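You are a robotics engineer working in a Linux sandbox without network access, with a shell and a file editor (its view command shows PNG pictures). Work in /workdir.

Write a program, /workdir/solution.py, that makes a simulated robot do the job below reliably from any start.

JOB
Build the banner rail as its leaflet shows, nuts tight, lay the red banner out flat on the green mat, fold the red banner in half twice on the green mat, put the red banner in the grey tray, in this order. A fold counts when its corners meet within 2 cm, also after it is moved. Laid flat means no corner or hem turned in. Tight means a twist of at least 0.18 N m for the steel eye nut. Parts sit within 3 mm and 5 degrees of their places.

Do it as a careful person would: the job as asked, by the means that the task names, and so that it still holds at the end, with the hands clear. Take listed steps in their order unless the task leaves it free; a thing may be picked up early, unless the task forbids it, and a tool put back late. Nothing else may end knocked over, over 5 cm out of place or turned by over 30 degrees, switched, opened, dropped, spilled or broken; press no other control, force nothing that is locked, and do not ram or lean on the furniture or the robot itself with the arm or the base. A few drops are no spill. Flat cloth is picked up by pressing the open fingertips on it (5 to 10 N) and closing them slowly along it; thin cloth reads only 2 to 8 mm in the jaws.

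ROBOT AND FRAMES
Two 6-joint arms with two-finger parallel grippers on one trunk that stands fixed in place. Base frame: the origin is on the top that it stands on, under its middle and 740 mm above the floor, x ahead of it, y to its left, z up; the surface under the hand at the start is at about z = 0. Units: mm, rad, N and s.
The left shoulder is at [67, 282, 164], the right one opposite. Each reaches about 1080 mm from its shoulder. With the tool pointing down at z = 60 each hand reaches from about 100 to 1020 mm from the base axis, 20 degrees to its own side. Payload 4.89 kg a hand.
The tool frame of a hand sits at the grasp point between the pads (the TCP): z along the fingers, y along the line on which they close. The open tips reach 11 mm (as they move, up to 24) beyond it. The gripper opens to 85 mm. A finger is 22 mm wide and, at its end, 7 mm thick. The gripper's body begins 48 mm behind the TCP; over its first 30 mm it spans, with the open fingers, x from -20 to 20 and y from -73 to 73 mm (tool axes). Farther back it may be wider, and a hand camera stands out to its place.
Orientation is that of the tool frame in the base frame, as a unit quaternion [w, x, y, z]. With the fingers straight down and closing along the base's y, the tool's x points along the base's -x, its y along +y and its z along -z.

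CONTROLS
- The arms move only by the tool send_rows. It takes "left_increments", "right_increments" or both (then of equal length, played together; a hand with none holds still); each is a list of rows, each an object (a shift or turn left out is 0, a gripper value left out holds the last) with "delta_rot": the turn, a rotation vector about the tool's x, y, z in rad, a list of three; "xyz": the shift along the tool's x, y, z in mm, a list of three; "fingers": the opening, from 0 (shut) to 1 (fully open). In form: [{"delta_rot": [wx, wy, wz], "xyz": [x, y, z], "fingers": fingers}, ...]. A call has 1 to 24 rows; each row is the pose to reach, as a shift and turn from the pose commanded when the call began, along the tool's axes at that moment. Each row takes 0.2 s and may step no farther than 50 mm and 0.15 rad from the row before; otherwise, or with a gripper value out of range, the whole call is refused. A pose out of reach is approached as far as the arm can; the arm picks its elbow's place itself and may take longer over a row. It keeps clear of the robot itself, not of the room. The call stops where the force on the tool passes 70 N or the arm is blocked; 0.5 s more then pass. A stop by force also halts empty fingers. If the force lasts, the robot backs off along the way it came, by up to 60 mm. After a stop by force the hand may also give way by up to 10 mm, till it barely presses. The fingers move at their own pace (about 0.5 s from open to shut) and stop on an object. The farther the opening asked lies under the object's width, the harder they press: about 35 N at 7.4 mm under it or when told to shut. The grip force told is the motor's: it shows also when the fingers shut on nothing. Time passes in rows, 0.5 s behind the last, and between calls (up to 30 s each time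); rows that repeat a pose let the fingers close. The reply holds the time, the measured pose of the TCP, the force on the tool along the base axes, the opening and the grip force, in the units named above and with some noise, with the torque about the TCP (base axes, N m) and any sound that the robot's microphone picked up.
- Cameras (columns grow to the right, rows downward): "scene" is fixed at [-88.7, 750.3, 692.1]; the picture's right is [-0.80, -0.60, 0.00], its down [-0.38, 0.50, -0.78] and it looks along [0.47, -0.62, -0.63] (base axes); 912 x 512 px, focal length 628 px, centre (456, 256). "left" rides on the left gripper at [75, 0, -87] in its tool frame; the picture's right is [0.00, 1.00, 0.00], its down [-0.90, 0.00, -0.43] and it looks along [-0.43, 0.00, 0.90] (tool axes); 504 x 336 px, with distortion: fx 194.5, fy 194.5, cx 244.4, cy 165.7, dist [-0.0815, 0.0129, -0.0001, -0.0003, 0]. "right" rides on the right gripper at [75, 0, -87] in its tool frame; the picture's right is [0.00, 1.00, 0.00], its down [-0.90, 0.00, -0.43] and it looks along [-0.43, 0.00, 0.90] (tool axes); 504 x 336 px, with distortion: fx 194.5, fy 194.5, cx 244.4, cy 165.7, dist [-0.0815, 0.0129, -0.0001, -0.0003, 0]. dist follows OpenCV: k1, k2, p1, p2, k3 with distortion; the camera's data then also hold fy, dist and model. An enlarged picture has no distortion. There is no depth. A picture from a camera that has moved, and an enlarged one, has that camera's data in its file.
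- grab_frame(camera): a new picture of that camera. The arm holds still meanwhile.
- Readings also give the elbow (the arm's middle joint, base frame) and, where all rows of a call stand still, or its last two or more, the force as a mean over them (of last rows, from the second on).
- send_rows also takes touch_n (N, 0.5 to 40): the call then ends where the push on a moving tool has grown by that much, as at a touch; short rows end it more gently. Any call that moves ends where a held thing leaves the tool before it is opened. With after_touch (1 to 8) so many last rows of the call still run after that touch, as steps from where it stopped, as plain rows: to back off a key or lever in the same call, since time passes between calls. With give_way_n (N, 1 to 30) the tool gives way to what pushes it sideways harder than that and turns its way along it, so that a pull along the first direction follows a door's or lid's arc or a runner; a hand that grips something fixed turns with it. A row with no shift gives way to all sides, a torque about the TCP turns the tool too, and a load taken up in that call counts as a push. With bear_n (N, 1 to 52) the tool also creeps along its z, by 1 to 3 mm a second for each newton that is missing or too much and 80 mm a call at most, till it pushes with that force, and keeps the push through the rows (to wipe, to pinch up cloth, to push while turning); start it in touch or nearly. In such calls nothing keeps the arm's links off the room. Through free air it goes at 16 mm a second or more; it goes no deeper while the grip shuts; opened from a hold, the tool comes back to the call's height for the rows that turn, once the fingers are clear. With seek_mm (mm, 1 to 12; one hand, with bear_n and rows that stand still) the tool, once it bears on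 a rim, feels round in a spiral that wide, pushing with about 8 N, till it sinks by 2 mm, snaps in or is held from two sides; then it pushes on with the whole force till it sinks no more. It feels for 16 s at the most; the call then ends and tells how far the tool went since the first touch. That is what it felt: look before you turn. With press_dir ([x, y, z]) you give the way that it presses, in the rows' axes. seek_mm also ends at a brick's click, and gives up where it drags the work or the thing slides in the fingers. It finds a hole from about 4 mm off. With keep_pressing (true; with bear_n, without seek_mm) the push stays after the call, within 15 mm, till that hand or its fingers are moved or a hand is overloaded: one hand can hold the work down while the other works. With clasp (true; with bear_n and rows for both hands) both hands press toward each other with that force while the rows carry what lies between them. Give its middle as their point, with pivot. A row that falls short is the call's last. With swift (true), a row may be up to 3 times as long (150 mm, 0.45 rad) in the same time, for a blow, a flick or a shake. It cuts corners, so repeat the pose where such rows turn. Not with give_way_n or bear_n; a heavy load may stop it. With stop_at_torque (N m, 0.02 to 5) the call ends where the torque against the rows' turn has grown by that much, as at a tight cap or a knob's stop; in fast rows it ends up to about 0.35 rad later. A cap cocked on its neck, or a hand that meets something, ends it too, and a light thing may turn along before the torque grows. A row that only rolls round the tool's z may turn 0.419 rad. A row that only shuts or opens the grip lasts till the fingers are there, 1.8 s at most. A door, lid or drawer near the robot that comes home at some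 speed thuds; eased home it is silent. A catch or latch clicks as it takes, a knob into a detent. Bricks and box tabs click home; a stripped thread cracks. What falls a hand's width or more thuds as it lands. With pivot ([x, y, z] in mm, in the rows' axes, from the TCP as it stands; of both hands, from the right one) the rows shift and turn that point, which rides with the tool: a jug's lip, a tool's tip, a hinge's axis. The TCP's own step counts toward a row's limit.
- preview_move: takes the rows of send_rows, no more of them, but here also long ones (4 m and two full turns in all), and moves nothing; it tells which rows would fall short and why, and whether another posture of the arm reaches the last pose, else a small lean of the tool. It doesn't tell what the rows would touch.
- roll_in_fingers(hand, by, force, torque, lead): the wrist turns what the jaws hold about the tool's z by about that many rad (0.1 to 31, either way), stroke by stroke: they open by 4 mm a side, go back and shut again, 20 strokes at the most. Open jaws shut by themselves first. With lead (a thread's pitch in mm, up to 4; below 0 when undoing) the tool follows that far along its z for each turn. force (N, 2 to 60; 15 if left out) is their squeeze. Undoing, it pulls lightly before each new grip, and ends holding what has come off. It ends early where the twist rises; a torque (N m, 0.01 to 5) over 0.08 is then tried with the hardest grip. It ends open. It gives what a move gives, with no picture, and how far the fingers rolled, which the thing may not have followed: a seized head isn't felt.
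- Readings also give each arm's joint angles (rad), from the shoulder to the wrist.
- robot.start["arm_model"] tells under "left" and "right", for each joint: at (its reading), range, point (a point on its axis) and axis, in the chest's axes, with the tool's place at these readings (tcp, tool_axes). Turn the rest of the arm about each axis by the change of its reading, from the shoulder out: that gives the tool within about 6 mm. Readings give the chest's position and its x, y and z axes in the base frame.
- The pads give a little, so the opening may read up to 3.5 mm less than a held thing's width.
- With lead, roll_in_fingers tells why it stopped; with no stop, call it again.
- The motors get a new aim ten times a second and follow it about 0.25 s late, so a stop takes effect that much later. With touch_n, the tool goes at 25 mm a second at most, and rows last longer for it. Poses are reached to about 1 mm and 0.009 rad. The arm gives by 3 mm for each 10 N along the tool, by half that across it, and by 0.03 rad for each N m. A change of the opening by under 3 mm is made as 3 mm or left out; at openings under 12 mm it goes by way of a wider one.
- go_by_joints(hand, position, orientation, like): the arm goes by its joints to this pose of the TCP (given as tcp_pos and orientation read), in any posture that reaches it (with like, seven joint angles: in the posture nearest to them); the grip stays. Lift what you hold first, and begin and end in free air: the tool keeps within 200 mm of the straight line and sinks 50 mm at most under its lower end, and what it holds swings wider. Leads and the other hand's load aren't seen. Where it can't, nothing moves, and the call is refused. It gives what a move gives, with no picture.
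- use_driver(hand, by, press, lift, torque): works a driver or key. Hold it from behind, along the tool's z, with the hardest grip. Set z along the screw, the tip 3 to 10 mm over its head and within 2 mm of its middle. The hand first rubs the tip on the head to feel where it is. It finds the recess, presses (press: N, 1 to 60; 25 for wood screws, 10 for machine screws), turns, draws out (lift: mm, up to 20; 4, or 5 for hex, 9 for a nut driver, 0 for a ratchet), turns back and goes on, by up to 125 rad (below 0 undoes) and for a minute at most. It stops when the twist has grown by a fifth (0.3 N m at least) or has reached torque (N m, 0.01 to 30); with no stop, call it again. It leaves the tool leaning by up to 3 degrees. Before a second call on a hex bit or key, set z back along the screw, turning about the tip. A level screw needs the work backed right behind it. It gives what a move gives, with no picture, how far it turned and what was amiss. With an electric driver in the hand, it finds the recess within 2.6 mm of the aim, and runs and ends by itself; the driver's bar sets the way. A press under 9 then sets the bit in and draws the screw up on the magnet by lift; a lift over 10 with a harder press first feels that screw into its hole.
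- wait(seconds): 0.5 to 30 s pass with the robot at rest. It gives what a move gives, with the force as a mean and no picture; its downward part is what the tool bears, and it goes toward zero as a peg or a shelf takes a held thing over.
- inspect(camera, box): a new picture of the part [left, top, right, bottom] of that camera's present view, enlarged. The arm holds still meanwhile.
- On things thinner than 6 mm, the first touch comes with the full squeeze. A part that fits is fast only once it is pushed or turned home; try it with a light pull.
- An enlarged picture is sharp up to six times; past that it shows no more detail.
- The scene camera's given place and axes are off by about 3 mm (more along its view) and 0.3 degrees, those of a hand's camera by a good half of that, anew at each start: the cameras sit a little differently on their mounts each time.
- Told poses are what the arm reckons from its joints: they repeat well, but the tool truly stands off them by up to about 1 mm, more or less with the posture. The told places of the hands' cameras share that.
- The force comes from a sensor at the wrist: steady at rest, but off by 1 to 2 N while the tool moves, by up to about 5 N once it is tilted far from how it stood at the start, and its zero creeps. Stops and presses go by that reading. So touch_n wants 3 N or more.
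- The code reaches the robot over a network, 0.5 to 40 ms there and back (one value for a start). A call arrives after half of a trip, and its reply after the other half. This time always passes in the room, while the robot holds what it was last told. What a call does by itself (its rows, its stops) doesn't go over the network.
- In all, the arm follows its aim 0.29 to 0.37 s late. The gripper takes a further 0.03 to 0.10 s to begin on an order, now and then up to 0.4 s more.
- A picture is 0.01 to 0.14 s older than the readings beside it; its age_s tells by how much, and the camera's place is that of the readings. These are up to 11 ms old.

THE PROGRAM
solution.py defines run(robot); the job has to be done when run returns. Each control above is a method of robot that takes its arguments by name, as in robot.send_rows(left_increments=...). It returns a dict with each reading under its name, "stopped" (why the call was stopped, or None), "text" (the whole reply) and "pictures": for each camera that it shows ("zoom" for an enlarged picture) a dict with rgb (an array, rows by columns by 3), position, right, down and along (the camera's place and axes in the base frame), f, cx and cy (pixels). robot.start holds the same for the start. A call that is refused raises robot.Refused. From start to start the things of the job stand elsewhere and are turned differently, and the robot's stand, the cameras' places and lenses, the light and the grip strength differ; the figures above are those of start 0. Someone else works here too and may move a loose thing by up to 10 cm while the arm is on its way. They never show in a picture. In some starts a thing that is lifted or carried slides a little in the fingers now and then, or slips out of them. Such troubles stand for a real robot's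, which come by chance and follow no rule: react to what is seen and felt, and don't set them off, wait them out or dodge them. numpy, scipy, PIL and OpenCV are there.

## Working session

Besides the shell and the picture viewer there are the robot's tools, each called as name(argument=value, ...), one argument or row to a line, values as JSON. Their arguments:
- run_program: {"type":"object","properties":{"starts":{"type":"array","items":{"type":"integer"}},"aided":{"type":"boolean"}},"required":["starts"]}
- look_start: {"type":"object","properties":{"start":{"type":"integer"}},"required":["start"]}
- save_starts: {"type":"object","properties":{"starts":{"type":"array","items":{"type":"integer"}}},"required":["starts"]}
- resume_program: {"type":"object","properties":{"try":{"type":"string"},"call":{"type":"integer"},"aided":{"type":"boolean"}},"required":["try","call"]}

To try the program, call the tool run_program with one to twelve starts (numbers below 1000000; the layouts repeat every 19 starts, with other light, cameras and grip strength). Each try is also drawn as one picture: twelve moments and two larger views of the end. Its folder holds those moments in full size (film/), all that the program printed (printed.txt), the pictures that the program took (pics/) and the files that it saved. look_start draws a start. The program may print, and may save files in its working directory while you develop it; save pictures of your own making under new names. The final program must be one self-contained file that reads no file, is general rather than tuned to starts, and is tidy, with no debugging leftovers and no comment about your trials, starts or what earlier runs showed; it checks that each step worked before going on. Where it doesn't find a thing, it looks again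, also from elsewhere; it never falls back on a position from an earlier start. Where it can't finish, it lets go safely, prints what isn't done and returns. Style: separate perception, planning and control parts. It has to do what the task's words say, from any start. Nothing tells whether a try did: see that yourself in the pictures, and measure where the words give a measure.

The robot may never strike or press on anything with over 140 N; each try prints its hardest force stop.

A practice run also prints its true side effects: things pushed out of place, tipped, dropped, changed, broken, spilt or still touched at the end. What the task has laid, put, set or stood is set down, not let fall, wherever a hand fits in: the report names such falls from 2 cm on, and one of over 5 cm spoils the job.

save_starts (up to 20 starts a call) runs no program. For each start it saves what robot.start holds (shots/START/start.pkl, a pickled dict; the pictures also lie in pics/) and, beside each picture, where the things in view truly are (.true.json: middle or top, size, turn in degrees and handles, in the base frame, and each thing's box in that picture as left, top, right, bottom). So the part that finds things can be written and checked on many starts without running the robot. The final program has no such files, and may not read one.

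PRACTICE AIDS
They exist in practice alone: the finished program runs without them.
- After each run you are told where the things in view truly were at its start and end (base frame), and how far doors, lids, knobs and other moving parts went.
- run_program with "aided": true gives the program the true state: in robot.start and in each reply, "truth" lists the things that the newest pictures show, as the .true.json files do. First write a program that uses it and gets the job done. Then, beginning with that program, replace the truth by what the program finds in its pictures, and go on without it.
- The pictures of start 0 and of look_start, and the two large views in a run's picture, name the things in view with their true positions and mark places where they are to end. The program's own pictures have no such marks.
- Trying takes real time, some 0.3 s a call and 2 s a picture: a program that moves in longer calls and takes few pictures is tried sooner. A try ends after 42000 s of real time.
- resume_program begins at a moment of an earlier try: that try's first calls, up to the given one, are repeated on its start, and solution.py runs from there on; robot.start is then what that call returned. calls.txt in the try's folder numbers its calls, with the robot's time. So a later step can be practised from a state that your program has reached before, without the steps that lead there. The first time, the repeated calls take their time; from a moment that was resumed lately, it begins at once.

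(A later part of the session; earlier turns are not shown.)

```bash
cd /workdir; cat src/45_pinches.py
```

```text
# ======================================================================================
# Planning: where to pinch the banner and how to bring it down
# ======================================================================================

TIP_REACH = finger_reach(0)
NEAREST_REACH = 195.0
SIDE = {"left": 1.0, "right": -1.0}


class Pinch:
    """Where open jaws are set on the cloth; inward runs from the outer finger to the inner one.

    As the jaws close, the hand moves inward by drift times half the opening: with 1 the inner finger
    stays put. The cloth that is to be pulled taut leaves the jaws at the angle slant from inward.
    """

    def __init__(self, hand, spot, inward, yaw, axes, opening, drift):
        self.hand, self.spot, self.inward, self.yaw, self.axes = hand, np.asarray(spot, float), inward, yaw, axes
        self.opening, self.drift, self.slant = opening, drift, 0.0

    def pull_along(self, way):
        self.slant = wrap(heading(way) - heading(self.inward))

    def turn_to_partner(self, mat):
        """Turns so that the pull runs along the mat toward the other hand; returns the angle turned by."""
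        change = wrap(ahead_of(mat) - self.slant) - self.yaw
        self.yaw, self.inward = self.yaw + change, direction(heading(self.inward) + change)
        return change


def on_mat(mat, ahead, left):
    return mat.point(left, -ahead)


def ahead_of(mat):
    return mat.angle - math.pi / 2


def by_tips(tips, axes):
    """The pose at which the shut fingertips are at this point."""
    return tips - TIP_REACH * axes[:, 2], axes


def in_reach(hand, tips, axes):
    """A pose in the air; near its own base the hand has to lean away from it."""
    away = heading(tips[:2] - ARM_BASE[hand])
    for lean in np.arange(0, 0.9, 0.02):
        pose = by_tips(tips, leaned(axes, away, lean))
        if norm((pose[0] - WRIST_TO_TCP * pose[1][:, 2])[:2] - ARM_BASE[hand]) > 278:
            break
    return pose


def aloft(hand, tips, yaw):
    return in_reach(hand, tips, tool(yaw))


def hovering(touch, gap):
    """The pose and opening with which the fingertips stand this far above the mat, on their way to a spot."""
    back = finger_reach(touch.opening) + (gap + 11 * abs(touch.axes[2, 0])) / -touch.axes[2, 2]
    return at_height(touch.spot, MAT_TOP) - back * touch.axes[:, 2], touch.axes, touch.opening


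def stance(hand, spots, yaw, opening, scene, lean=0.0):
    """Axes with which both fingertips can stand on each spot, leaning as little off lean as can be; or None."""
    for change in (0, 0.12, -0.12, 0.24, -0.24, 0.36, -0.36, 0.48, -0.48, 0.6, -0.6):
        poses = [by_tips(at_height(spot, MAT_TOP), tool(yaw, lean + change)) for spot in spots]
        if all(reach_margin(hand, *pose) > 4 and norm(pose[0][:2] - ARM_BASE[hand]) > NEAREST_REACH
               and scene.hand_room(*pose, opening) > 8 and abs(wrist_roll(hand, *pose)) < 2.9 for pose in poses):
            return poses[0][1]
    return None


def pinch_at(hand, spot, inward, scene, opening=44.0, drift=1.0):
    """A pinch whose inner finger is the one that normally faces the other hand, or None if out of reach."""
    for way in heading(inward) + vec(0, 0.13, -0.13, 0.26, -0.26):
        yaw = way + SIDE[hand] * math.pi / 2
        axes = stance(hand, [spot, spot + direction(way) * drift * opening / 2], yaw, opening, scene)
        if axes is not None:
            facing = arm_heading(hand, at_height(spot, 0), axes)
            return Pinch(hand, spot, direction(way), facing + wrap(yaw - facing), axes, opening, drift)
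    return None


def leg_pinch(hand, cloth, tip, legs, scene, further=0.0):
    """A pinch that closes along a hem beside a tip, on the first of these legs that is in reach."""
    for leg in legs:
        spot = tip.xy + leg.along * (40 + further + np.clip(1.4 * tip.gap - 20, 0, 25)) + leg.normal * 10
        depth = np.mean(cloth.depth([spot + leg.along * step for step in (-10, 0, 26)]))
        pinch = pinch_at(hand, spot + leg.normal * np.clip(10 - depth, -6, 8), leg.along, scene)
        if pinch:
            return pinch
    return None


def corner_pinches(cloth, scene, bunch=None):
    """Pinches for the right hand, each with the face that it holds; the likeliest right-handed corner first.

    Tips near the bunch, a place where a pinch took several layers, come last.
    """
    options = []
    for tip in cloth.tips():
        pinch = leg_pinch("right", cloth, tip, [leg for leg in tip.legs[::-1] if leg.length > 0], scene)
        if pinch:
            pinch.pull_along(tip.inward)
            jut = min(norm(tip.xy - cloth.centre), 170)
            bunched = bunch is not None and norm(pinch.spot - bunch) < 100
            options.append((cornerness(tip) + jut / 25 + 2 * cloth.handedness(tip) - 10 * bunched, pinch, tip.front))
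    return [option[1:] for option in sorted(options, key=lambda option: -option[0])]


def heap_pinch(hand, cloth, scene):
    """A wide pinch as near to the middle of the cloth as is in reach, or None."""
    depths = np.where(cloth.mask, cloth.depths, 0)
    while depths.max() > 8:
        spot = cloth.plan.xy[np.unravel_index(depths.argmax(), depths.shape)]
        for angle in (1.6, 0.8, 2.4, 0.0, 3.1):
            pinch = pinch_at(hand, spot, direction(angle), scene, 70.0, 0.0)
            if pinch:
                return pinch
        depths[np.linalg.norm(cloth.plan.xy - spot, axis=-1) < 35] = 0
    return None


def leg_toward(tip, point, agreement):
    """The straight edge of a tip that runs toward a point, or None."""
    leg = max(tip.legs, key=lambda leg: leg.along @ (point - tip.xy))
    return leg if leg.length >= 54 and leg.along @ unit(point - tip.xy) > agreement else None


def long_hems(cloth, mat):
    """Pairs of corners, left and right, with a long hem between them, each with the side it lies on (1: far)."""
    corners, hems = [tip for tip in cloth.tips() if cornerness(tip) > 0.8], []
    for a in corners:
        for b in corners:
            span = b.xy - a.xy
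            if -span @ mat.basis[0] > 0.6 * norm(span) and -40 < norm(span) - BANNER_SIZE[0] < 25:
                legs = leg_toward(a, b.xy, 0.93), leg_toward(b, a.xy, 0.93)
                if all(legs) and legs[0].normal @ legs[1].normal > 0:
                    hems.append((a, b, -np.sign(legs[0].normal @ across(span))))
    return hems


def descent(depth, run):
    """How far on and how high the fingertips go to draw out cloth that hangs by depth, its hem trailing at once."""
    return [(0.0, depth + 14), (18.0, depth - 4), (50.0, depth - 24), (run - 22, 28.0)]


# ======================================================================================
# Planning: the two folds
# ======================================================================================

FOLD_OPENING, FOLD_INSET = 50.0, 10.0
FOLD_SPARE = 2.5  # left over in the upper layer, which the second fold draws back
HALF_HANG = 200.0  # from the fingertips down to the hems, with the banner held by its middle


def fold_pinches(sheet, scene):
    """Pinches at both ends of the line that halves the long sides, closing across it; None if out of reach."""
    far, near = (sheet.corners[0] + sheet.corners[3]) / 2, (sheet.corners[1] + sheet.corners[2]) / 2
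    pinches, ahead = [], unit(far - near)
    for hand, spot in zip(HANDS, (far - FOLD_INSET * ahead + FOLD_SPARE * across(ahead), near + FOLD_INSET * ahead)):
        axes = stance(hand, [spot], heading(ahead), FOLD_OPENING, scene, 0.1 * SIDE[hand])
        if axes is None:
            return None
        pinches.append(Pinch(hand, spot, across(ahead), heading(ahead), axes, FOLD_OPENING, 0.0))
    return pinches


def no_flatter_than(axes, lean):
    """The axes, raised until the hand leans by no more than this."""
    return leaned(axes, heading(axes[:2, 2]), max(0.0, math.acos(np.clip(-axes[2, 2], -1, 1)) - lean))


class Flap:
    """The far half of the halved banner, whose end of the first fold the left hand still holds.

    It turns about a hinge through the banner's middle. With the hinge aslant, through the loose corners, its
    edge slopes up for the right hand to clamp. Places are given along that edge from the corners, and inward.
    """

    CLAMPED = (57.0, 25.0)
    EAR_RISE, BULGE, OVERLAP = 3.0, 15.0, 4.5

    def __init__(self, far, near, held):
        self.origin, self.half = at_height(far, BANNER_TOP), norm(near - far) / 2
        self.inward = at_height(unit(near - far), 0)
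        self.along = np.cross(self.inward, UP)
        self.places = {"left": vec(self.along @ (held - self.origin), self.inward @ (held - self.origin)),
                       "right": vec(*self.CLAMPED)}

    def turned(self, slant, angle):
        return turn(-angle * (math.cos(slant) * self.along + math.sin(slant) * self.inward))

    def point(self, place, slant, angle):
        middle = self.half * (self.along + self.inward)
        return self.origin + middle + self.turned(slant, angle) @ (place[0] * self.along + place[1] * self.inward - middle)

    def left(self, slant, angle, rise, lean, slack=0.0):
        axes = no_flatter_than(self.turned(slant, angle) @ np.column_stack([self.inward, -UP, -self.along]), lean)
        return in_reach("left", self.point(self.places["left"] - (slack, 0), slant, angle) + rise * UP, axes)

    def right(self, slant, angle, rise, bulge=0.0):
        axes = self.turned(slant, min(angle, 0.55 * angle + 0.7, 2.27)) @ np.column_stack([-self.along, UP, self.inward])
        return in_reach("right", self.point(self.places["right"], slant, angle) + rise * UP - bulge * axes[:, 1], axes)

    def raising(self):
        """Stages in which the left hand stands the corner up."""
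        return [{"left": self.left(math.pi / 4, angle, self.EAR_RISE, lean)} for angle, lean in ((0.5, 0.7), (1.05, 0.8), (math.pi / 2, 0.8))]

    def clamping(self):
        return self.right(math.pi / 4, math.pi / 2, self.EAR_RISE, self.BULGE)

    def standing(self):
        """Stages in which both hands stand the whole half up."""
        return [{"left": self.left(slant, math.pi / 2, rise, lean, 6), "right": self.right(slant, math.pi / 2, rise, 12 * slant)}
                for slant, rise, lean in ((0.52, 6, 0.95), (0.26, 4, 1.0), (0, 4, 1.0))]

    def near_corner(self):
        return (self.origin + 2 * self.half * self.inward)[:2]

    def laying(self, corner):
        """Stages in which both hands lay the half over onto the near corner; on the way down it may sag."""
        drift = at_height(corner - self.near_corner(), 0) + self.OVERLAP * (self.inward - self.along)
        stages = []
        for angle, rise, lean, share in ((1.96, -4, 0.95, 0.3), (2.36, -12, 0.85, 0.6), (2.75, -8, 0.7, 0.9), (math.pi, 9, 0.6, 1)):
            left, right = self.left(0, angle, rise + 4 * (angle > 3), lean, 6 - 4 * (angle > 3)), self.right(0, angle, rise)
            stages.append({"left": (left[0] + 0.6 * share * drift, left[1]), "right": (right[0] + share * drift, right[1])})
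        return stages


# ======================================================================================
# Planning: taking the folded banner
# ======================================================================================

class Packet:
    """The quartered banner. Places are given along its right side from the four corners, and inward.

    The left jaws push the second fold up. The right hand's lower finger goes in beneath it, runs back
    under all four layers like a paper knife, and clamps them at the corners.
    """

    LEAN, SLANT, OPENING = 0.85, 0.95, 44.0
    CLAMPED, PINNED = (24.0, 23.0), (77.0, 92.0)
    HANG = 200.0

    def __init__(self, sheet):
        self.origin, side = sheet.corners[2], sheet.corners[3] - sheet.corners[2]
        self.length, self.along, self.inward = norm(side), unit(side), across(unit(side))

    def point(self, along, inward):
        return self.origin + along * self.along + inward * self.inward

    def arching(self, opening):
        """The left jaws astride the second fold; the finger on the cloth stays put and bears the load."""
        axes = leaned(tool(heading(self.inward)), heading(self.inward), 0.3)
        return Pinch("left", self.point(self.length - self.PINNED[0] + opening / 2, self.PINNED[1]), -self.along,
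                     heading(self.inward), leaned(axes, heading(self.along), 1.2 / (opening + 7)), opening, 1.0)

    def knife(self, along, inward, gap=0.8, opening=OPENING):
        """The right hand's pose with the tip of its lower finger a gap above a place."""
        way = heading(self.along) - self.SLANT
        axes = leaned(tool(way + math.pi / 2), way, self.LEAN)
        tip = at_height(self.point(along, inward), MAT_TOP + 7 * math.sin(self.LEAN) + gap)
        return tip + opening / 2 * axes[:, 1] - finger_reach(opening) * axes[:, 2], axes

    def entering(self):
        """The knife's poses from beyond the fold to the corners."""
        return [self.knife(*place) for place in (
            (self.length + 20, 13), (self.length - 50, 15), (self.length - 85, self.CLAMPED[1]), self.CLAMPED)]

    def clamping(self):
        """Stages in which the jaws close toward the lower finger; the arm, being slower, is sent ahead."""
        openings = (self.OPENING, 34, 24, 14, 0, 0, 0)
        poses = [self.knife(*self.CLAMPED, 0.8, max(opening, 5)) for opening in openings[1:]]
        return [{"right": (position + 4 * axes[:, 1], axes, opening)} for (position, axes), opening in zip(poses, openings)]

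    def hanging(self, tips, way, pitch):
        """A stage in which the packet leaves the jaws against a way, sloping down by pitch."""
        down = -at_height(way, 0) * math.cos(pitch) - UP * math.sin(pitch)
        side, cos, sin = at_height(across(way), 0), math.cos(self.SLANT), math.sin(self.SLANT)
        return {"right": in_reach("right", tips, np.column_stack(
            [-sin * side - cos * down, np.cross(side, down), sin * down - cos * side]))}

    def lifting(self):
        return [self.hanging(at_height(self.point(self.CLAMPED[0] + along, self.CLAMPED[1] + inward), height), -self.inward, pitch)
                for along, inward, height, pitch in ((0, 10, 60, 1.0), (10, 45, 130, 1.25), (25, 105, 200, 1.45), (40, 170, 275, 1.57))]

    def over(self, tray, along, height, pitch):
        return self.hanging(at_height(tray.point(along, -40), height), tray.basis[0], pitch)

    def laying(self, tray):
        """Stages that draw the packet along the tray as it comes down."""
        course = [(0, self.HANG + 55)] * 2 + descent(self.HANG, 215) + [(217, 26)]
        return [self.over(tray, run - 112, height, 1.22) for run, height in course]


# ======================================================================================
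# Planning: sliding the open banner over the mat
# ======================================================================================

# Fingertips that press on the cloth at spot and move by shift.
Slide = namedtuple("Slide", "hand spot shift axes opening")


def slide_between(hands, start, end, scene, opening=30.0):
    """A slide for the first of these hands that reaches both places, or None."""
    for hand in hands:
        for yaw in ahead_of(scene.mat) - SIDE[hand] * vec(0, 1.57, 0.8, -0.8, -1.57):
            axes = stance(hand, [start, end], yaw, opening, scene)
            if axes is not None:
                return Slide(hand, start, end - start, axes, opening)
    return None


def wrists_apart(one, another):
    """Whether two hands that slide together keep clear of each other."""
    return all(norm(at_height(one.spot - another.spot + share * (one.shift - another.shift), 0)
                    - (WRIST_TO_TCP + TIP_REACH) * (one.axes[:, 2] - another.axes[:, 2])) > 195 for share in (0, 1))


def slide_pair(hands, moves, scene, opening=30.0):
    """Slides for two hands, each with its start and end, or None if they cannot be made together."""
    slides = [slide_between([hand], *move, scene, opening) for hand, move in zip(hands, moves)]
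    return slides if all(slides) and wrists_apart(*slides) else None


def edge_slides(hands, spot, edge, move_at, scene):
    """Slides at the spot and, on a long edge, at another one further along it; or None."""
    if norm(edge) < BANNER_SIZE.mean():
        slide = slide_between(hands, *move_at(spot), scene)
        return slide and [slide]
    pairs = (slide_pair(hands, [move_at(spot), move_at(spot + share * edge)], scene) for share in (0.83, 0.75, 0.67, 0.6, 0.53))
    return next(filter(None, pairs), None)


def swung(points, centre, shift, angle):
    return centre + shift + (points - centre) @ turn(UP * angle)[:2, :2].T


def scrape_slides(sheet, index, scene):
    """Slides that take a corner which is turned under out past the mat's edge, and others that bring it back.

    The turned piece drops behind the edge and catches there. Where room is short, the next corner lags behind.
    """
    corner, ear, steps = sheet.corners[index], 1.41 * sheet.gaps[index], np.arange(200, 0, -4.0)
    hands = HANDS if index < 2 else HANDS[::-1]
    for behind, beside, lag in ((index ^ 1, 3 - index, 0), (3 - index, index ^ 1, 0), (index ^ 1, 3 - index, 0.5),
                                (index ^ 1, 3 - index, 1)):
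        out, edge = unit(corner - sheet.corners[behind]), sheet.corners[beside] - corner
        past = scene.mat.outside(corner + steps[:, None] * out)
        for step in steps[(past > ear + 8) & (past < ear + 22)]:
            motion = corner, step * out, -lag * step * (out @ across(edge)) / norm(edge) ** 2
            if scene.ground_room(swung(corner + np.linspace(0, 1, 12)[:, None] * edge, *motion)).min() > -4:
                moves = [edge_slides(hands, corner - out * (ear + 30) + unit(edge) * 40, edge,
                                     lambda spot: (spot, swung(spot, *motion)), scene),
                         edge_slides(hands, sheet.corners[behind] + out * 45 + unit(edge) * 35, edge,
                                     lambda spot: (swung(spot, *motion), spot - 5 * out), scene)]
                if all(moves):
                    return moves
    return None


def placing_slides(sheet, scene):
    """Slides that draw the banner by a long side square onto the mat, or None."""
    left, back = scene.mat.local(sheet.corners.mean(0))
    goals = [on_mat(scene.mat, i * BANNER_SIZE[1] / 2 + np.clip(-back, -8, 8), np.clip(left, 0, 40) + j * BANNER_SIZE[0] / 2)
             for i, j in ((1, 1), (-1, 1), (-1, -1), (1, -1))]
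    for insets in sorted(((a, b) for a in range(25, 130, 25) for b in range(25, 130, 25)), key=sum):
        moves = [[corners[k] + (inset + 0.7 * sheet.gaps[k]) * unit(corners[3 - k] - corners[k])
                  + (25 + 0.7 * sheet.gaps[k]) * unit(corners[k ^ 1] - corners[k]) for corners in (sheet.corners, goals)]
                 for k, inset in zip((0, 3) if back > 0 else (1, 2), insets)]
        slides = slide_pair(HANDS, moves, scene)
        if slides:
            return slides
    return None


def corner_wipes(sheet, scene):
    """For each pair of corners, left and right, the wipes out over their tips that are in reach."""
    pairs = []
    for pair in ((0, 3), (1, 2)):
        wipes = []
        for hand, index in zip(HANDS, pair):
            corner, tip = sheet.corners[index], sheet.tips[index]
            out = unit(unit(corner - sheet.corners[index - 1]) + unit(corner - sheet.corners[index - 3]))
            end = (tip.xy if tip.gap and norm(tip.xy - corner) < 14 else corner) + 4 * out
            shift = out * np.clip(3.2 * sheet.gaps[index], 50, 115)
            axes = stance(hand, [end - shift, end], heading(-out), 0.0, scene)
            if axes is not None:
                wipes.append(Slide(hand, end - shift, shift, axes, 0.0))
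        pairs.append(wipes)
    return [wipes for wipes in pairs if wipes]


def stretch_slides(sheet, scene, avoid, margin):
    """The side to pull, and slides for both hands that draw it out from the opposite one and keep all on the mat."""
    options = []
    for side in range(4):
        a, b, c, d = np.roll(sheet.corners, 1 - side, 0)
        along, (length, depth) = unit(c - d), np.roll(BANNER_SIZE, side)
        out = -across(along)
        for pull in range(6, 140, 12):
            ends = [(c + d) / 2 + out * (pull + depth) + along * way * length / 2 for way in (-1, 1)]
            overhang = scene.mat.outside(ends + [c + out * pull, d + out * pull]).max()
            cost = (abs(norm(c - d) - length) + sheet.dents[side - 2] + 3 * max(0.0, overhang + 6) + 0.1 * pull
                    + 10 * (side % 2) + 15 * (side == avoid))
            moves = []
            for corner, end, way, gap in zip((a, b), ends, (-1, 1), np.roll(sheet.gaps, 1 - side)):
                inset = -(margin + 0.7 * gap) * (way * along + out)
                moves.append((corner + inset, end + inset + 2 * way * along))
            options.append((cost, side, sorted(moves, key=lambda move: -move[0] @ (0.5, 1))))
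    for _, side, moves in sorted(options, key=lambda option: option[0])[:20]:
        slides = slide_pair(HANDS, moves, scene, 14.0)
        if slides:
            return side, slides
    return None, None
```

```bash
cd /workdir; cat src/10_geometry.py src/40_grasps.py; cat dev/build.sh dev/f4.py
```

```text
import math
from collections import namedtuple

import cv2
import numpy as np
from scipy import ndimage, optimize
from scipy.spatial.transform import Rotation

# ======================================================================================
# Geometry
# ======================================================================================

UP = np.array([0.0, 0.0, 1.0])
TOOL_DOWN = np.diag([-1.0, 1.0, -1.0])
HANDS = ("left", "right")


class Failed(Exception):
    """A step of the job cannot be completed."""


class Mishap(Exception):
    """An attempt went wrong; another one may succeed."""


def vec(*values):
    return np.array(values, float)


def unit(v):
    v = np.asarray(v, float)
    return v / max(np.linalg.norm(v), 1e-9)


def norm(v):
    return float(np.linalg.norm(v))


def at_height(p, z):
    return vec(p[0], p[1], z)


def heading(v):
    return math.atan2(v[1], v[0])


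def direction(angle):
    return vec(math.cos(angle), math.sin(angle))


def across(v):
    return vec(-v[1], v[0])


def wrap(angle, period=2 * math.pi):
    return (angle + period / 2) % period - period / 2


def turn(rotvec):
    return Rotation.from_rotvec(rotvec).as_matrix()


def rotvec_of(matrix):
    return Rotation.from_matrix(matrix).as_rotvec()


def tool(yaw=0.0, pitch=0.0):
    """Tool axes, fingers down. The camera faces along yaw; pitch > 0 leans the hand that way."""
    return turn([0, 0, yaw]) @ turn([0, pitch, 0]) @ TOOL_DOWN


def other(hand):
    return "right" if hand == "left" else "left"


# The arms: base axes, the side on which the wrist is set off, and link lengths.
ARM_BASE = {"left": vec(60, 420), "right": vec(60, -420)}
WRIST_SIDE = {"left": -1.0, "right": 1.0}
WRIST_OFFSET, WRIST_TO_TCP = 133.0, 242.0


def finger_reach(opening):
    """How far the fingertips stand beyond the TCP."""
    return 24.0 - 13.0 * (opening / 85.0) ** 2.5


def arm_heading(hand, position, axes=TOOL_DOWN):
    """The direction in which the arm's plane points when its hand has this pose."""
    wrist = (position - WRIST_TO_TCP * axes[:, 2])[:2] - ARM_BASE[hand]
    return heading(wrist) - WRIST_SIDE[hand] * math.asin(min(1.0, WRIST_OFFSET / norm(wrist)))


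def split_yaw(axes):
    """Returns yaw and lean (a rotation vector) with axes = Rz(yaw) turn(lean) TOOL_DOWN."""
    _, _, z, w = Rotation.from_matrix(axes @ TOOL_DOWN).as_quat()
    yaw = wrap(2 * math.atan2(z, w))
    return yaw, rotvec_of(turn([0, 0, -yaw]) @ axes @ TOOL_DOWN)


def wrist_roll(hand, position, axes):
    return wrap(split_yaw(axes)[0] - arm_heading(hand, position, axes))


def swing_path(hand, start, end, count=12):
    """Poses between two poses that circle the arm's base and keep the wrist within its range."""
    ends = []
    for p, r in (start, end):
        offset = p[:2] - ARM_BASE[hand]
        bearing = wrap(heading(offset) + WRIST_SIDE[hand] * 0.6) - WRIST_SIDE[hand] * 0.6
        facing = bearing + wrap(arm_heading(hand, p, r) - bearing)
        ends.append(np.r_[bearing, norm(offset), p[2], facing + wrist_roll(hand, p, r), split_yaw(r)[1]])
    poses = []
    for k in range(1, count + 1):
        v = ends[0] + (ends[1] - ends[0]) * k / count
        poses.append((at_height(ARM_BASE[hand] + v[1] * direction(v[0]), v[2]),
                      turn([0, 0, v[3]]) @ turn(v[4:]) @ TOOL_DOWN))
    return poses


def leveled(axes):
    return tool(split_yaw(axes)[0])

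# ======================================================================================
# Planning: routes, and grasps for the rigid parts
# ======================================================================================

HAND_CORNERS = np.array([(x, s * y, z) for s in (-1, 1) for x, y, z in (
    (20, 73, -48), (-20, 73, -48), (100, 25, -70), (45, 45, -110), (-45, 45, -110))], float)

# A way to hold a part: where along it and how high, the hand's turn to it, the width there, the
# opening with which the fingers come down, and how far their tips stay above the floor.
Hold = namedtuple("Hold", "offset height turn width opening tips")
HOLDS = {"strip": [Hold(0, 7, 0, 28, 42, 2)],
         "flat spacer": [Hold(0, 7, 0, 18, 30, 2)],
         "tipped spacer": [Hold(0, 7, 0, 18, 30, 2)],
         "lying nut": [Hold(-16.5, 12, 0, 22, 31, 2), Hold(10, 6, 0, 28.6, 37, 1.2), Hold(1, 4, math.pi / 2, 40, 48, 0.6)],
         "standing nut": [Hold(0, EYE_HEIGHT, 0, 6, 24, 17)]}


def fingertip_corners(opening):
    return np.array([(x, s * (opening / 2 + y), finger_reach(opening))
                     for s in (-1, 1) for x in (-11, 0, 11) for y in (0, 7)], float)


def leaflet_clearance(leaflet, position, axes, opening=50.0):
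    """How far the hand stays from the leaflet's slope."""
    if leaflet is None:
        return 100.0
    points = position + np.vstack([HAND_CORNERS, fingertip_corners(opening)]) @ axes.T
    along, side = leaflet.local(points).T
    slope = LEAFLET_SLOPE * np.minimum(LEAFLET_DEPTH / 2 - side, LEAFLET_DEPTH)
    over = (points[:, 2] - slope) / math.hypot(1, LEAFLET_SLOPE)
    return float(np.maximum(over, np.abs(along) - leaflet.size[0] / 2).min())


def plan_route(hand, start, goal, clearance, leaflet):
    """Poses from start to goal: up and away from the other arm's base, round the own one, and down."""
    ends = []
    for p, r in (start, goal):
        away = p[:2] - ARM_BASE[other(hand)]
        gate = ARM_BASE[other(hand)] + unit(away) * max(norm(away), 230.0)
        ends.append((at_height(gate if p[2] < clearance else p, max(p[2], clearance)), r))
    swing = [ends[0]] + swing_path(hand, *ends)
    lifted = [(p + UP * 1.7 * max(0.0, 25 - leaflet_clearance(leaflet, p, r)), r) for p, r in swing]
    return [start] + lifted + [goal]


def leaned(axes, towards, angle):
    return turn(at_height(across(direction(towards)), 0) * angle) @ axes


def reach_margin(hand, position, axes):
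    """How far a pose lies within the ring round the arm's base in which the wrist can be."""
    radius = norm((position - WRIST_TO_TCP * axes[:, 2])[:2] - ARM_BASE[hand])
    return min(radius - 268.0, 903.0 - radius)


class Grasp:
    """A way to take a part: yaw is the hand's heading before it leans by lean toward the heading towards."""

    def __init__(self, part, hold, hand, yaw, towards=0.0, lean=0.0):
        self.part, self.hold, self.hand, self.yaw, self.towards, self.lean = part, hold, hand, yaw, towards, lean
        self.axes = leaned(tool(yaw), towards, lean)
        corners = np.vstack([fingertip_corners(hold.opening), fingertip_corners(hold.width)]) @ self.axes.T
        aim = at_height(part.xy + hold.offset * direction(part.angle), part.floor + hold.height)
        back = (part.floor + hold.tips - corners[:, 2].min() - aim[2]) / self.axes[2, 2]
        self.position = aim + self.axes[:, 2] * back
        self.hover = self.position - 55 * self.axes[:, 2]

    def renewed(self, part):
        """The same grasp for a new sighting of the part."""
        turned = 0.0 if part.kind == "flat spacer" else wrap(part.angle - self.part.angle, math.pi)
        return Grasp(part, self.hold, self.hand, self.yaw + turned, self.towards + turned, self.lean)

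    def is_plain(self):
        return self.hand == "right" and self.lean == 0 and self.hold is HOLDS[self.part.kind][0]

    def resembles(self, grasp):
        return (self.hand == grasp.hand and norm(self.position - grasp.position) < 8
                and abs(math.sin(self.yaw - grasp.yaw)) < 0.3)


def grasp_cost(grasp, scene):
    tips = grasp.position + fingertip_corners(grasp.hold.opening) @ grasp.axes.T
    room = scene.room_at(tips, grasp.part)
    body = grasp.position + HAND_CORNERS @ grasp.axes.T
    crowded = max(0.0, 130.0 - np.linalg.norm(body[:, :2] - ARM_BASE[other(grasp.hand)], axis=1).min())
    posts = [(post - grasp.position) @ grasp.axes for post in scene.posts]
    return (4 * grasp.lean + 2.6 * (grasp.hand == "left") + (not grasp.is_plain())
            + 1.5 * HOLDS[grasp.part.kind].index(grasp.hold)
            + 0.1 * abs(wrist_roll(grasp.hand, grasp.position, grasp.axes))
            + 0.3 * max(0.0, 6.0 - room) + 6 * (room < 0) + 0.01 * crowded
            + 6 * sum(abs(x) < 40 and abs(y) < 85 and z < -42 for x, y, z in posts)
            + 2 * sum(grasp.resembles(missed) for missed in scene.missed))


def leans_for(part, hand, yaw):
    """The leans (towards, angle) worth trying for a grasp."""
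    if part.kind == "tipped spacer":
        return [(yaw, 0.45), (yaw + math.pi, 0.45)]
    ways = [yaw, yaw + math.pi]
    if part.kind == "lying nut":
        ways += [heading(part.xy - ARM_BASE["left"]), heading(ARM_BASE[hand] - part.xy)]
    return [(0.0, 0.0)] + [(towards, lean) for towards in ways for lean in (0.2, 0.35, 0.5)
                           if lean < 0.4 or abs(math.sin(towards - yaw)) < 0.7]


def grasp_options(part, scene):
    """Grasps of a part that look reachable, the best first."""
    if part.kind == "flat spacer":
        yaws = heading(part.xy - ARM_BASE["left"]) + np.arange(12) * math.pi / 6
    else:
        yaws = part.angle + vec(0, math.pi)
    grasps = [Grasp(part, hold, hand, yaw, *lean) for hold in HOLDS[part.kind] for hand in HANDS
              for yaw in yaws + hold.turn for lean in leans_for(part, hand, yaw)]
    return sorted((grasp for grasp in grasps
                   if reach_margin(grasp.hand, grasp.position, grasp.axes) > 0
                   and abs(wrist_roll(grasp.hand, grasp.position, grasp.axes)) < 2.9
                   and leaflet_clearance(scene.leaflet, grasp.position, grasp.axes, grasp.hold.opening) > 6),
                  key=lambda grasp: grasp_cost(grasp, scene))
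#!/bin/sh
cd /workdir; extra=""; for n in "$@"; do extra="$extra dev/$n.py"; done
cat src/*.py dev/hooks.py $extra > solution.py && python -c "import ast;ast.parse(open('solution.py').read())"
# full job with logs (after f2)
trace(None,'fit_part','find_bar','find_mat','find_leaflet','calibrate_mount')
trace(Bench,'choose_grasp','lower')
trace(RailBuilder,'fit_strip','fit_spacer','fit_nut','look_at_stud','measure_strip')
def _rail_done(a,r):
    sc=a[0].scene; log('mat',show(sc.mat),'tray',show(sc.tray)); log('   = RAIL'); LIMIT[0]=a[0].arms.state['time_s']+CLOTH_TIME[0]
CLOTH_TIME=[300]
after(RailBuilder,'build',_rail_done)
def go(robot):
    variants(robot); REAL_RUN(robot); log('DONE')
LIMIT[0]=620
run=guarded(go)
```

```bash
cd /workdir; grep -v "send_rows\|inspect\|grab_frame" runs/058_start307/log.txt | cut -c1-220 | head -120; cat dev/hooks.py | head -120
```

```text
1   pic 001___init__
2   pic 002___init__
3 3.9 overview<run  l(-241.1,793.8,350.9) F(-1.1,0.7,-0.1) T0.01 j-0.28 w85.0 r(344.8,-0.2,439.7) F(0.5,0.0,0.2) T-0.01 j0.71 w85.0 
4   pic 003_overview
   = find_mat [box (322.0,-150.0) 90.0 (560.0,340.0)]
   = find_leaflet [box (601.4,204.2) 89.4 (454.0,195.0)]
5 5.6 search<find_kit  r(450.0,170.2,359.7) F(-0.1,-0.2,0.4) T0.00 j0.80 w85.0 
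6   pic 004_search
7   pic 005_search
8   pic 006_search
   = find_bar [box (323.7,185.2) 0.0 (300.0,30.0)]
   = find_bar [box (352.2,262.4) -9.0 (300.0,28.0)]
9   pic 007_search
   = fit_part [flat spacer (304.5,342.0) 0 s0.69]
10   pic 008_search
   = fit_part [lying nut (251.8,384.3) 283 s0.36]
11   pic 009_search
   = fit_part [flat spacer (318.7,386.2) 0 s0.69]
12   pic 010_search
   = fit_part [lying nut (380.4,406.2) 15 s0.46]
13 14.0 search<find_kit  r(230.4,169.8,359.9) F(0.3,0.3,-0.4) T0.01 j-2.13 w85.0 
14   pic 011_search
15   pic 012_search
16   pic 013_search
   = find_bar [box (322.3,185.5) 0.0 (300.0,30.0)]
   = find_bar [box (282.1,273.1) -9.0 (300.0,28.0)]
17   pic 014_search
   = fit_part None
18   pic 015_search
   = fit_part None
19 22.1 calibrate<build  r(322.3,70.0,83.2) F(0.1,0.0,0.3) T0.01 j2.29 w85.0 
20   pic 016_calibrate
21 24.1 calibrate<build  r(322.3,70.5,48.0) F(0.3,-0.2,0.4) T0.01 j0.75 w85.0 
22   pic 017_calibrate
23 26.1 calibrate<build  r(322.3,69.7,83.2) F(0.3,-0.3,-0.6) T0.00 j-0.80 w85.0 
24   pic 018_calibrate
25 28.0 calibrate<build  r(322.2,69.9,47.5) F(-0.2,0.0,0.5) T0.01 j-2.36 w85.0 
26   pic 019_calibrate
27 29.4 calibrate<build  r(261.6,67.1,172.9) F(-0.1,0.0,-0.6) T-0.02 j-2.27 w85.0 
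28   pic 020_calibrate
   = calibrate_mount ((-0.1,0.8,-0.4,-0.0,0.0,0.0) 0.22)
29   no can_follow<choose_grasp right hand would fall short: row 13, 14, 15 (row 13: joint 6 at its end (1 is at the shoulder); short by 5.0 m
   = choose_grasp [grasp strip right o0 yaw2.98 lean0.00>0.00]
31 32.6 look_down<look_at_stud  r(227.4,185.7,115.7) F(0.5,-0.4,0.4) T0.00 j1.08 w85.0 
32   pic 021_look_down
   = look_at_stud ((207.5,185.8) False True)
33 34.3 look_down<look_at_stud  r(457.3,184.5,115.9) F(-0.8,-0.3,0.0) T-0.02 j0.81 w85.0 
34   pic 022_look_down
   = look_at_stud ((437.7,185.8) False True)
35 35.8 look_down<measure_strip  r(415.0,255.2,84.0) F(0.4,0.0,0.4) T0.02 j0.92 w85.0 
36   pic 023_look_down
37 38.3 look_down<measure_strip  r(164.9,268.8,71.6) F(-1.7,-0.5,0.3) T-0.13 j-0.20 w85.0 
38   pic 024_look_down
   = measure_strip [strip (281.6,273.3) -8 s1.00]
   = choose_grasp [grasp strip right o0 yaw-0.15 lean0.00>0.00]
40 40.9 take<fit_strip  r(281.9,273.8,80.8) F(0.2,-0.6,0.4) T-0.01 j1.22 w42.0 
41   pic 025_check_from_hover
42 41.9 grip<take  r(281.6,273.6,60.7) F(0.1,-0.3,0.7) T0.01 j1.22 w42.0 
43 44.1 grip<take touch_n=8 r(281.6,273.0,25.4) F(0.0,-0.3,0.2) T0.00 j1.22 w42.0 
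44 45.2 grip<take  r(281.6,273.0,25.4) F(0.2,-0.1,0.4) T0.00 j1.22 w28.0 
45 46.3 grip<take  r(281.4,272.9,57.8) F(-0.1,-0.3,-1.0) T-0.01 j1.22 w28.0 
46 47.9 thread_on<fit_strip  r(322.6,186.4,87.5) F(0.1,0.3,-0.1) T0.00 j0.96 w0.0 STOP the held thing left the tool; the commanded p
47 49.2 let_go<recover  r(322.5,186.3,87.2) F(0.2,0.2,0.1) T0.01 j0.96 w47.9 
48 50.3 let_go<recover  r(322.4,186.1,137.0) F(0.2,-0.1,-0.4) T-0.02 j0.96 w48.3 
49 51.8 search<find_kit  r(449.4,169.7,360.6) F(-0.1,-0.2,0.2) T0.00 j0.80 w48.3 
50   pic 026_search
51   pic 027_search
52   pic 028_search
   = find_bar [box (381.3,185.5) 0.0 (300.0,30.0)]
   = find_bar [box (353.3,236.1) -6.0 (300.0,28.0)]
53   pic 029_search
   = fit_part [flat spacer (304.9,342.5) 0 s0.69]
54   pic 030_search
   = fit_part [lying nut (252.0,385.0) 284 s0.35]
55   pic 031_search
   = fit_part [flat spacer (319.1,386.8) 0 s0.69]
56   pic 032_search
   = fit_part [lying nut (380.8,406.7) 15 s0.46]
57 59.8 search<find_kit  r(230.1,170.2,360.6) F(0.2,0.2,0.1) T0.01 j-2.13 w47.9 
58   pic 033_search
59   pic 034_search
60   pic 035_search
   = find_bar [box (322.7,185.5) 0.0 (300.0,30.0)]
   = find_bar [box (297.5,242.3) -6.0 (300.0,28.0)]
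61   pic 036_search
   = fit_part None
62   pic 037_search
   = fit_part None
   PRINT trying again: a move was cut short: stopped in row 4 (right hand): the held thing left the tool; the commanded pose is now the measured one
63   no can_follow<choose_grasp right hand would fall short: row 13, 14, 15 (row 13: joint 6 at its end (1 is at the shoulder); short by 7.0 m
   = choose_grasp [grasp strip right o0 yaw3.04 lean0.00>0.00]
65 66.2 look_down<look_at_stud  r(227.3,185.5,115.8) F(0.1,-0.4,0.2) T-0.02 j1.09 w47.9 
66   pic 038_look_down
   = look_at_stud ((207.5,185.7) False True)
67 67.9 look_down<look_at_stud  r(458.0,185.3,115.6) F(-0.4,-0.1,0.3) T-0.02 j0.81 w48.3 
68   pic 039_look_down
   = look_at_stud ((437.5,185.6) False True)
69 69.1 look_down<measure_strip  r(431.7,230.0,83.8) F(0.5,-0.5,0.5) T0.00 j0.87 w47.9 
70   pic 040_look_down
71 71.2 look_down<measure_strip  r(202.7,253.9,84.3) F(0.4,-0.5,0.4) T0.00 j1.17 w47.9 
72   pic 041_look_down
   = measure_strip [strip (297.2,242.7) -6 s1.00]
   = choose_grasp [grasp strip right o0 yaw-0.11 lean0.00>0.00]
74 73.0 take<fit_strip  r(297.7,242.6,80.5) F(0.0,-0.2,0.5) T0.01 j1.14 w42.0 
75   pic 042_check_from_hover
76 74.1 grip<take  r(297.4,242.9,61.4) F(0.2,-0.2,0.6) T0.00 j1.14 w42.0 
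77 76.3 grip<take touch_n=8 r(296.9,242.3,24.6) F(0.3,-0.1,0.9) T0.00 j1.14 w42.0 
78 77.4 grip<take  r(296.9,242.3,24.6) F(0.3,0.0,0.8) T0.02 j1.14 w28.0 
79 78.5 grip<take  r(297.0,242.3,57.5) F(-0.1,-0.2,-1.1) T-0.03 j1.14 w28.0 
80 80.0 thread_on<fit_strip  r(322.6,185.6,86.9) F(-0.1,0.4,0.3) T-0.01 j0.95 w0.0 STOP the held thing left the tool; the commanded p
81 81.3 let_go<recover  r(322.6,185.7,87.1) F(0.0,0.0,0.3) T-0.02 j0.96 w47.9 
82 82.4 let_go<recover  r(322.6,185.8,136.5) F(-0.2,0.0,-0.5) T-0.03 j0.96 w47.9 
83 83.9 search<find_kit  r(449.3,170.6,359.9) F(-0.5,-0.2,-0.2) T-0.03 j0.79 w47.9 
84   pic 043_search
85   pic 044_search
86   pic 045_search
   = find_bar [box (381.2,184.7) 0.0 (300.0,30.0)]
   = find_bar [box (308.7,227.4) 0.0 (300.0,28.0)]
87   pic 046_search
   = fit_part [flat spacer (305.1,342.2) 0 s0.70]

import pickle, time, sys, traceback
REAL_RUN = run
T0 = time.time(); PICN = [0]; TRUTH = {}
def log(*a):
    with open('log.txt', 'a') as f: print(*a, file=f)
def _who(skip=()):
    f = sys._getframe(2); names = []
    while f and len(names) < 2:
        n = f.f_code.co_name
        if n not in ('call', 'roll', 'play', 'follow', 'move', 'shift', 'travel', 'enlarge', 'spot', 'area', 'whole', 'reach', '<lambda>', '<listcomp>', '<genexpr>', '<dictcomp>', '_call', '_call2', '_w') : names.append(n)
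        f = f.f_back
    return '<'.join(names)
def f1(v): return '(' + ','.join('%.1f' % x for x in v) + ')'
LIMIT = [520]
_call0 = Arms.call; CALLN = [0]
def _call(self, control, **k):
    CALLN[0] += 1
    if self.state['time_s'] > LIMIT[0]: raise SystemError('dev time limit')
    try: r = _call0(self, control, **k)
    except Exception as e:
        log(CALLN[0], 'REFUSED', _who(), control, str(e)[:200]); raise
    tr = r.get('truth') or []
    tr = tr['things'] if isinstance(tr, dict) else tr
    TRUTH['now'] = tr
    if control in ('grab_frame', 'inspect'):
        pic = dict(r['pictures']['zoom' if control == 'inspect' else k['camera']]); PICN[0] += 1
        pic['png'] = cv2.imencode('.png', np.asarray(pic.pop('rgb')))[1]
        name = '%03d_%s' % (PICN[0], _who().split('<')[0])
        pickle.dump({'pic': pic, 'truth': tr, 'hand': k['camera'], 'mount': TRUTH.get('mount', {}).get(k['camera']), 'state': {a: b for a, b in self.state.items() if a not in ('pictures', 'truth', 'text', 'arm_model')}}, open(name + '.pkl', 'wb'))
        log(CALLN[0], '  pic', name)
    elif control == 'preview_move':
        if not r['text'].startswith('every'): log(CALLN[0], '  no', _who(), r['text'][:110].replace('\n', ' '))
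    else:
        hs = [h for h in HANDS if h + '_increments' in k or k.get('hand') == h] or HANDS
        opt = ' '.join('%s=%.2g' % (a, b) for a, b in k.items() if isinstance(b, (int, float)) and a != 'swift')
        for key in r:
            if 'sound' in key and r[key]: log('   SOUND', r[key])
        s = (r['stopped'] or ''); s = s.split('): ')[-1][:45] if s else ''
        log(CALLN[0], r['time_s'], _who(), opt, *['%s%s F%s T%.2f j%.2f w%.1f' % (h[0], f1(r[h + '_tcp_pos']), f1(r.get(h + '_mean force', r[h + '_ft_force'])), r[h + '_ft_torque'][2], r[h + '_joint angles'][-1], r[h + '_width']) for h in hs], ('STOP ' + s) if s else '')
    return r
Arms.call = _call
_eyes0 = Eyes.__init__
def _eyes(self, arms):
    _eyes0(self, arms); TRUTH['mount'] = self.mount
Eyes.__init__ = _eyes
def show(x):
    if isinstance(x, Sighting): return '[%s %s %.0f s%.2f]' % (x.kind, f1(x.xy), math.degrees(x.angle), x.score)
    if isinstance(x, Box): return '[box %s %.1f %s]' % (f1(x.xy), math.degrees(x.angle), f1(x.size))
    if isinstance(x, Grasp): return '[grasp %s %s o%.0f yaw%.2f lean%.2f>%.2f]' % (x.part.kind, x.hand, x.hold.offset, x.yaw, x.lean, x.towards)
    if isinstance(x, np.ndarray): return f1(x.ravel()[:12])
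    if isinstance(x, (list, tuple)): return '(' + ' '.join(show(y) for y in x) + ')'
    if isinstance(x, float): return '%.2f' % x
    return str(x)[:150]
def trace(owner, *names):
    for name in names:
        def make(fn, name):
            def _w(*a, **k):
                r = fn(*a, **k); log('   =', name, show(r)); return r
            return _w
        if owner is None: globals()[name] = make(globals()[name], name)
        else: setattr(owner, name, make(getattr(owner, name), name))
def truths(*keys):
    log('   truth', *['%s%s/%s/%s' % (t['name'].split()[-1], f1(t.get('centre', t.get('top'))), t.get('yaw'), t.get('tilt')) for t in TRUTH.get('now', []) if any(k in t['name'] for k in keys)])
def guarded(go):
    def run(robot):
        try: go(robot)
        except Exception: log(traceback.format_exc())
        log('real', time.time() - T0)
    return run

def print(*a, file=None):
    if file is None: log('   PRINT', *a)
    else: file.write(' '.join(map(str, a)) + '\n')
```

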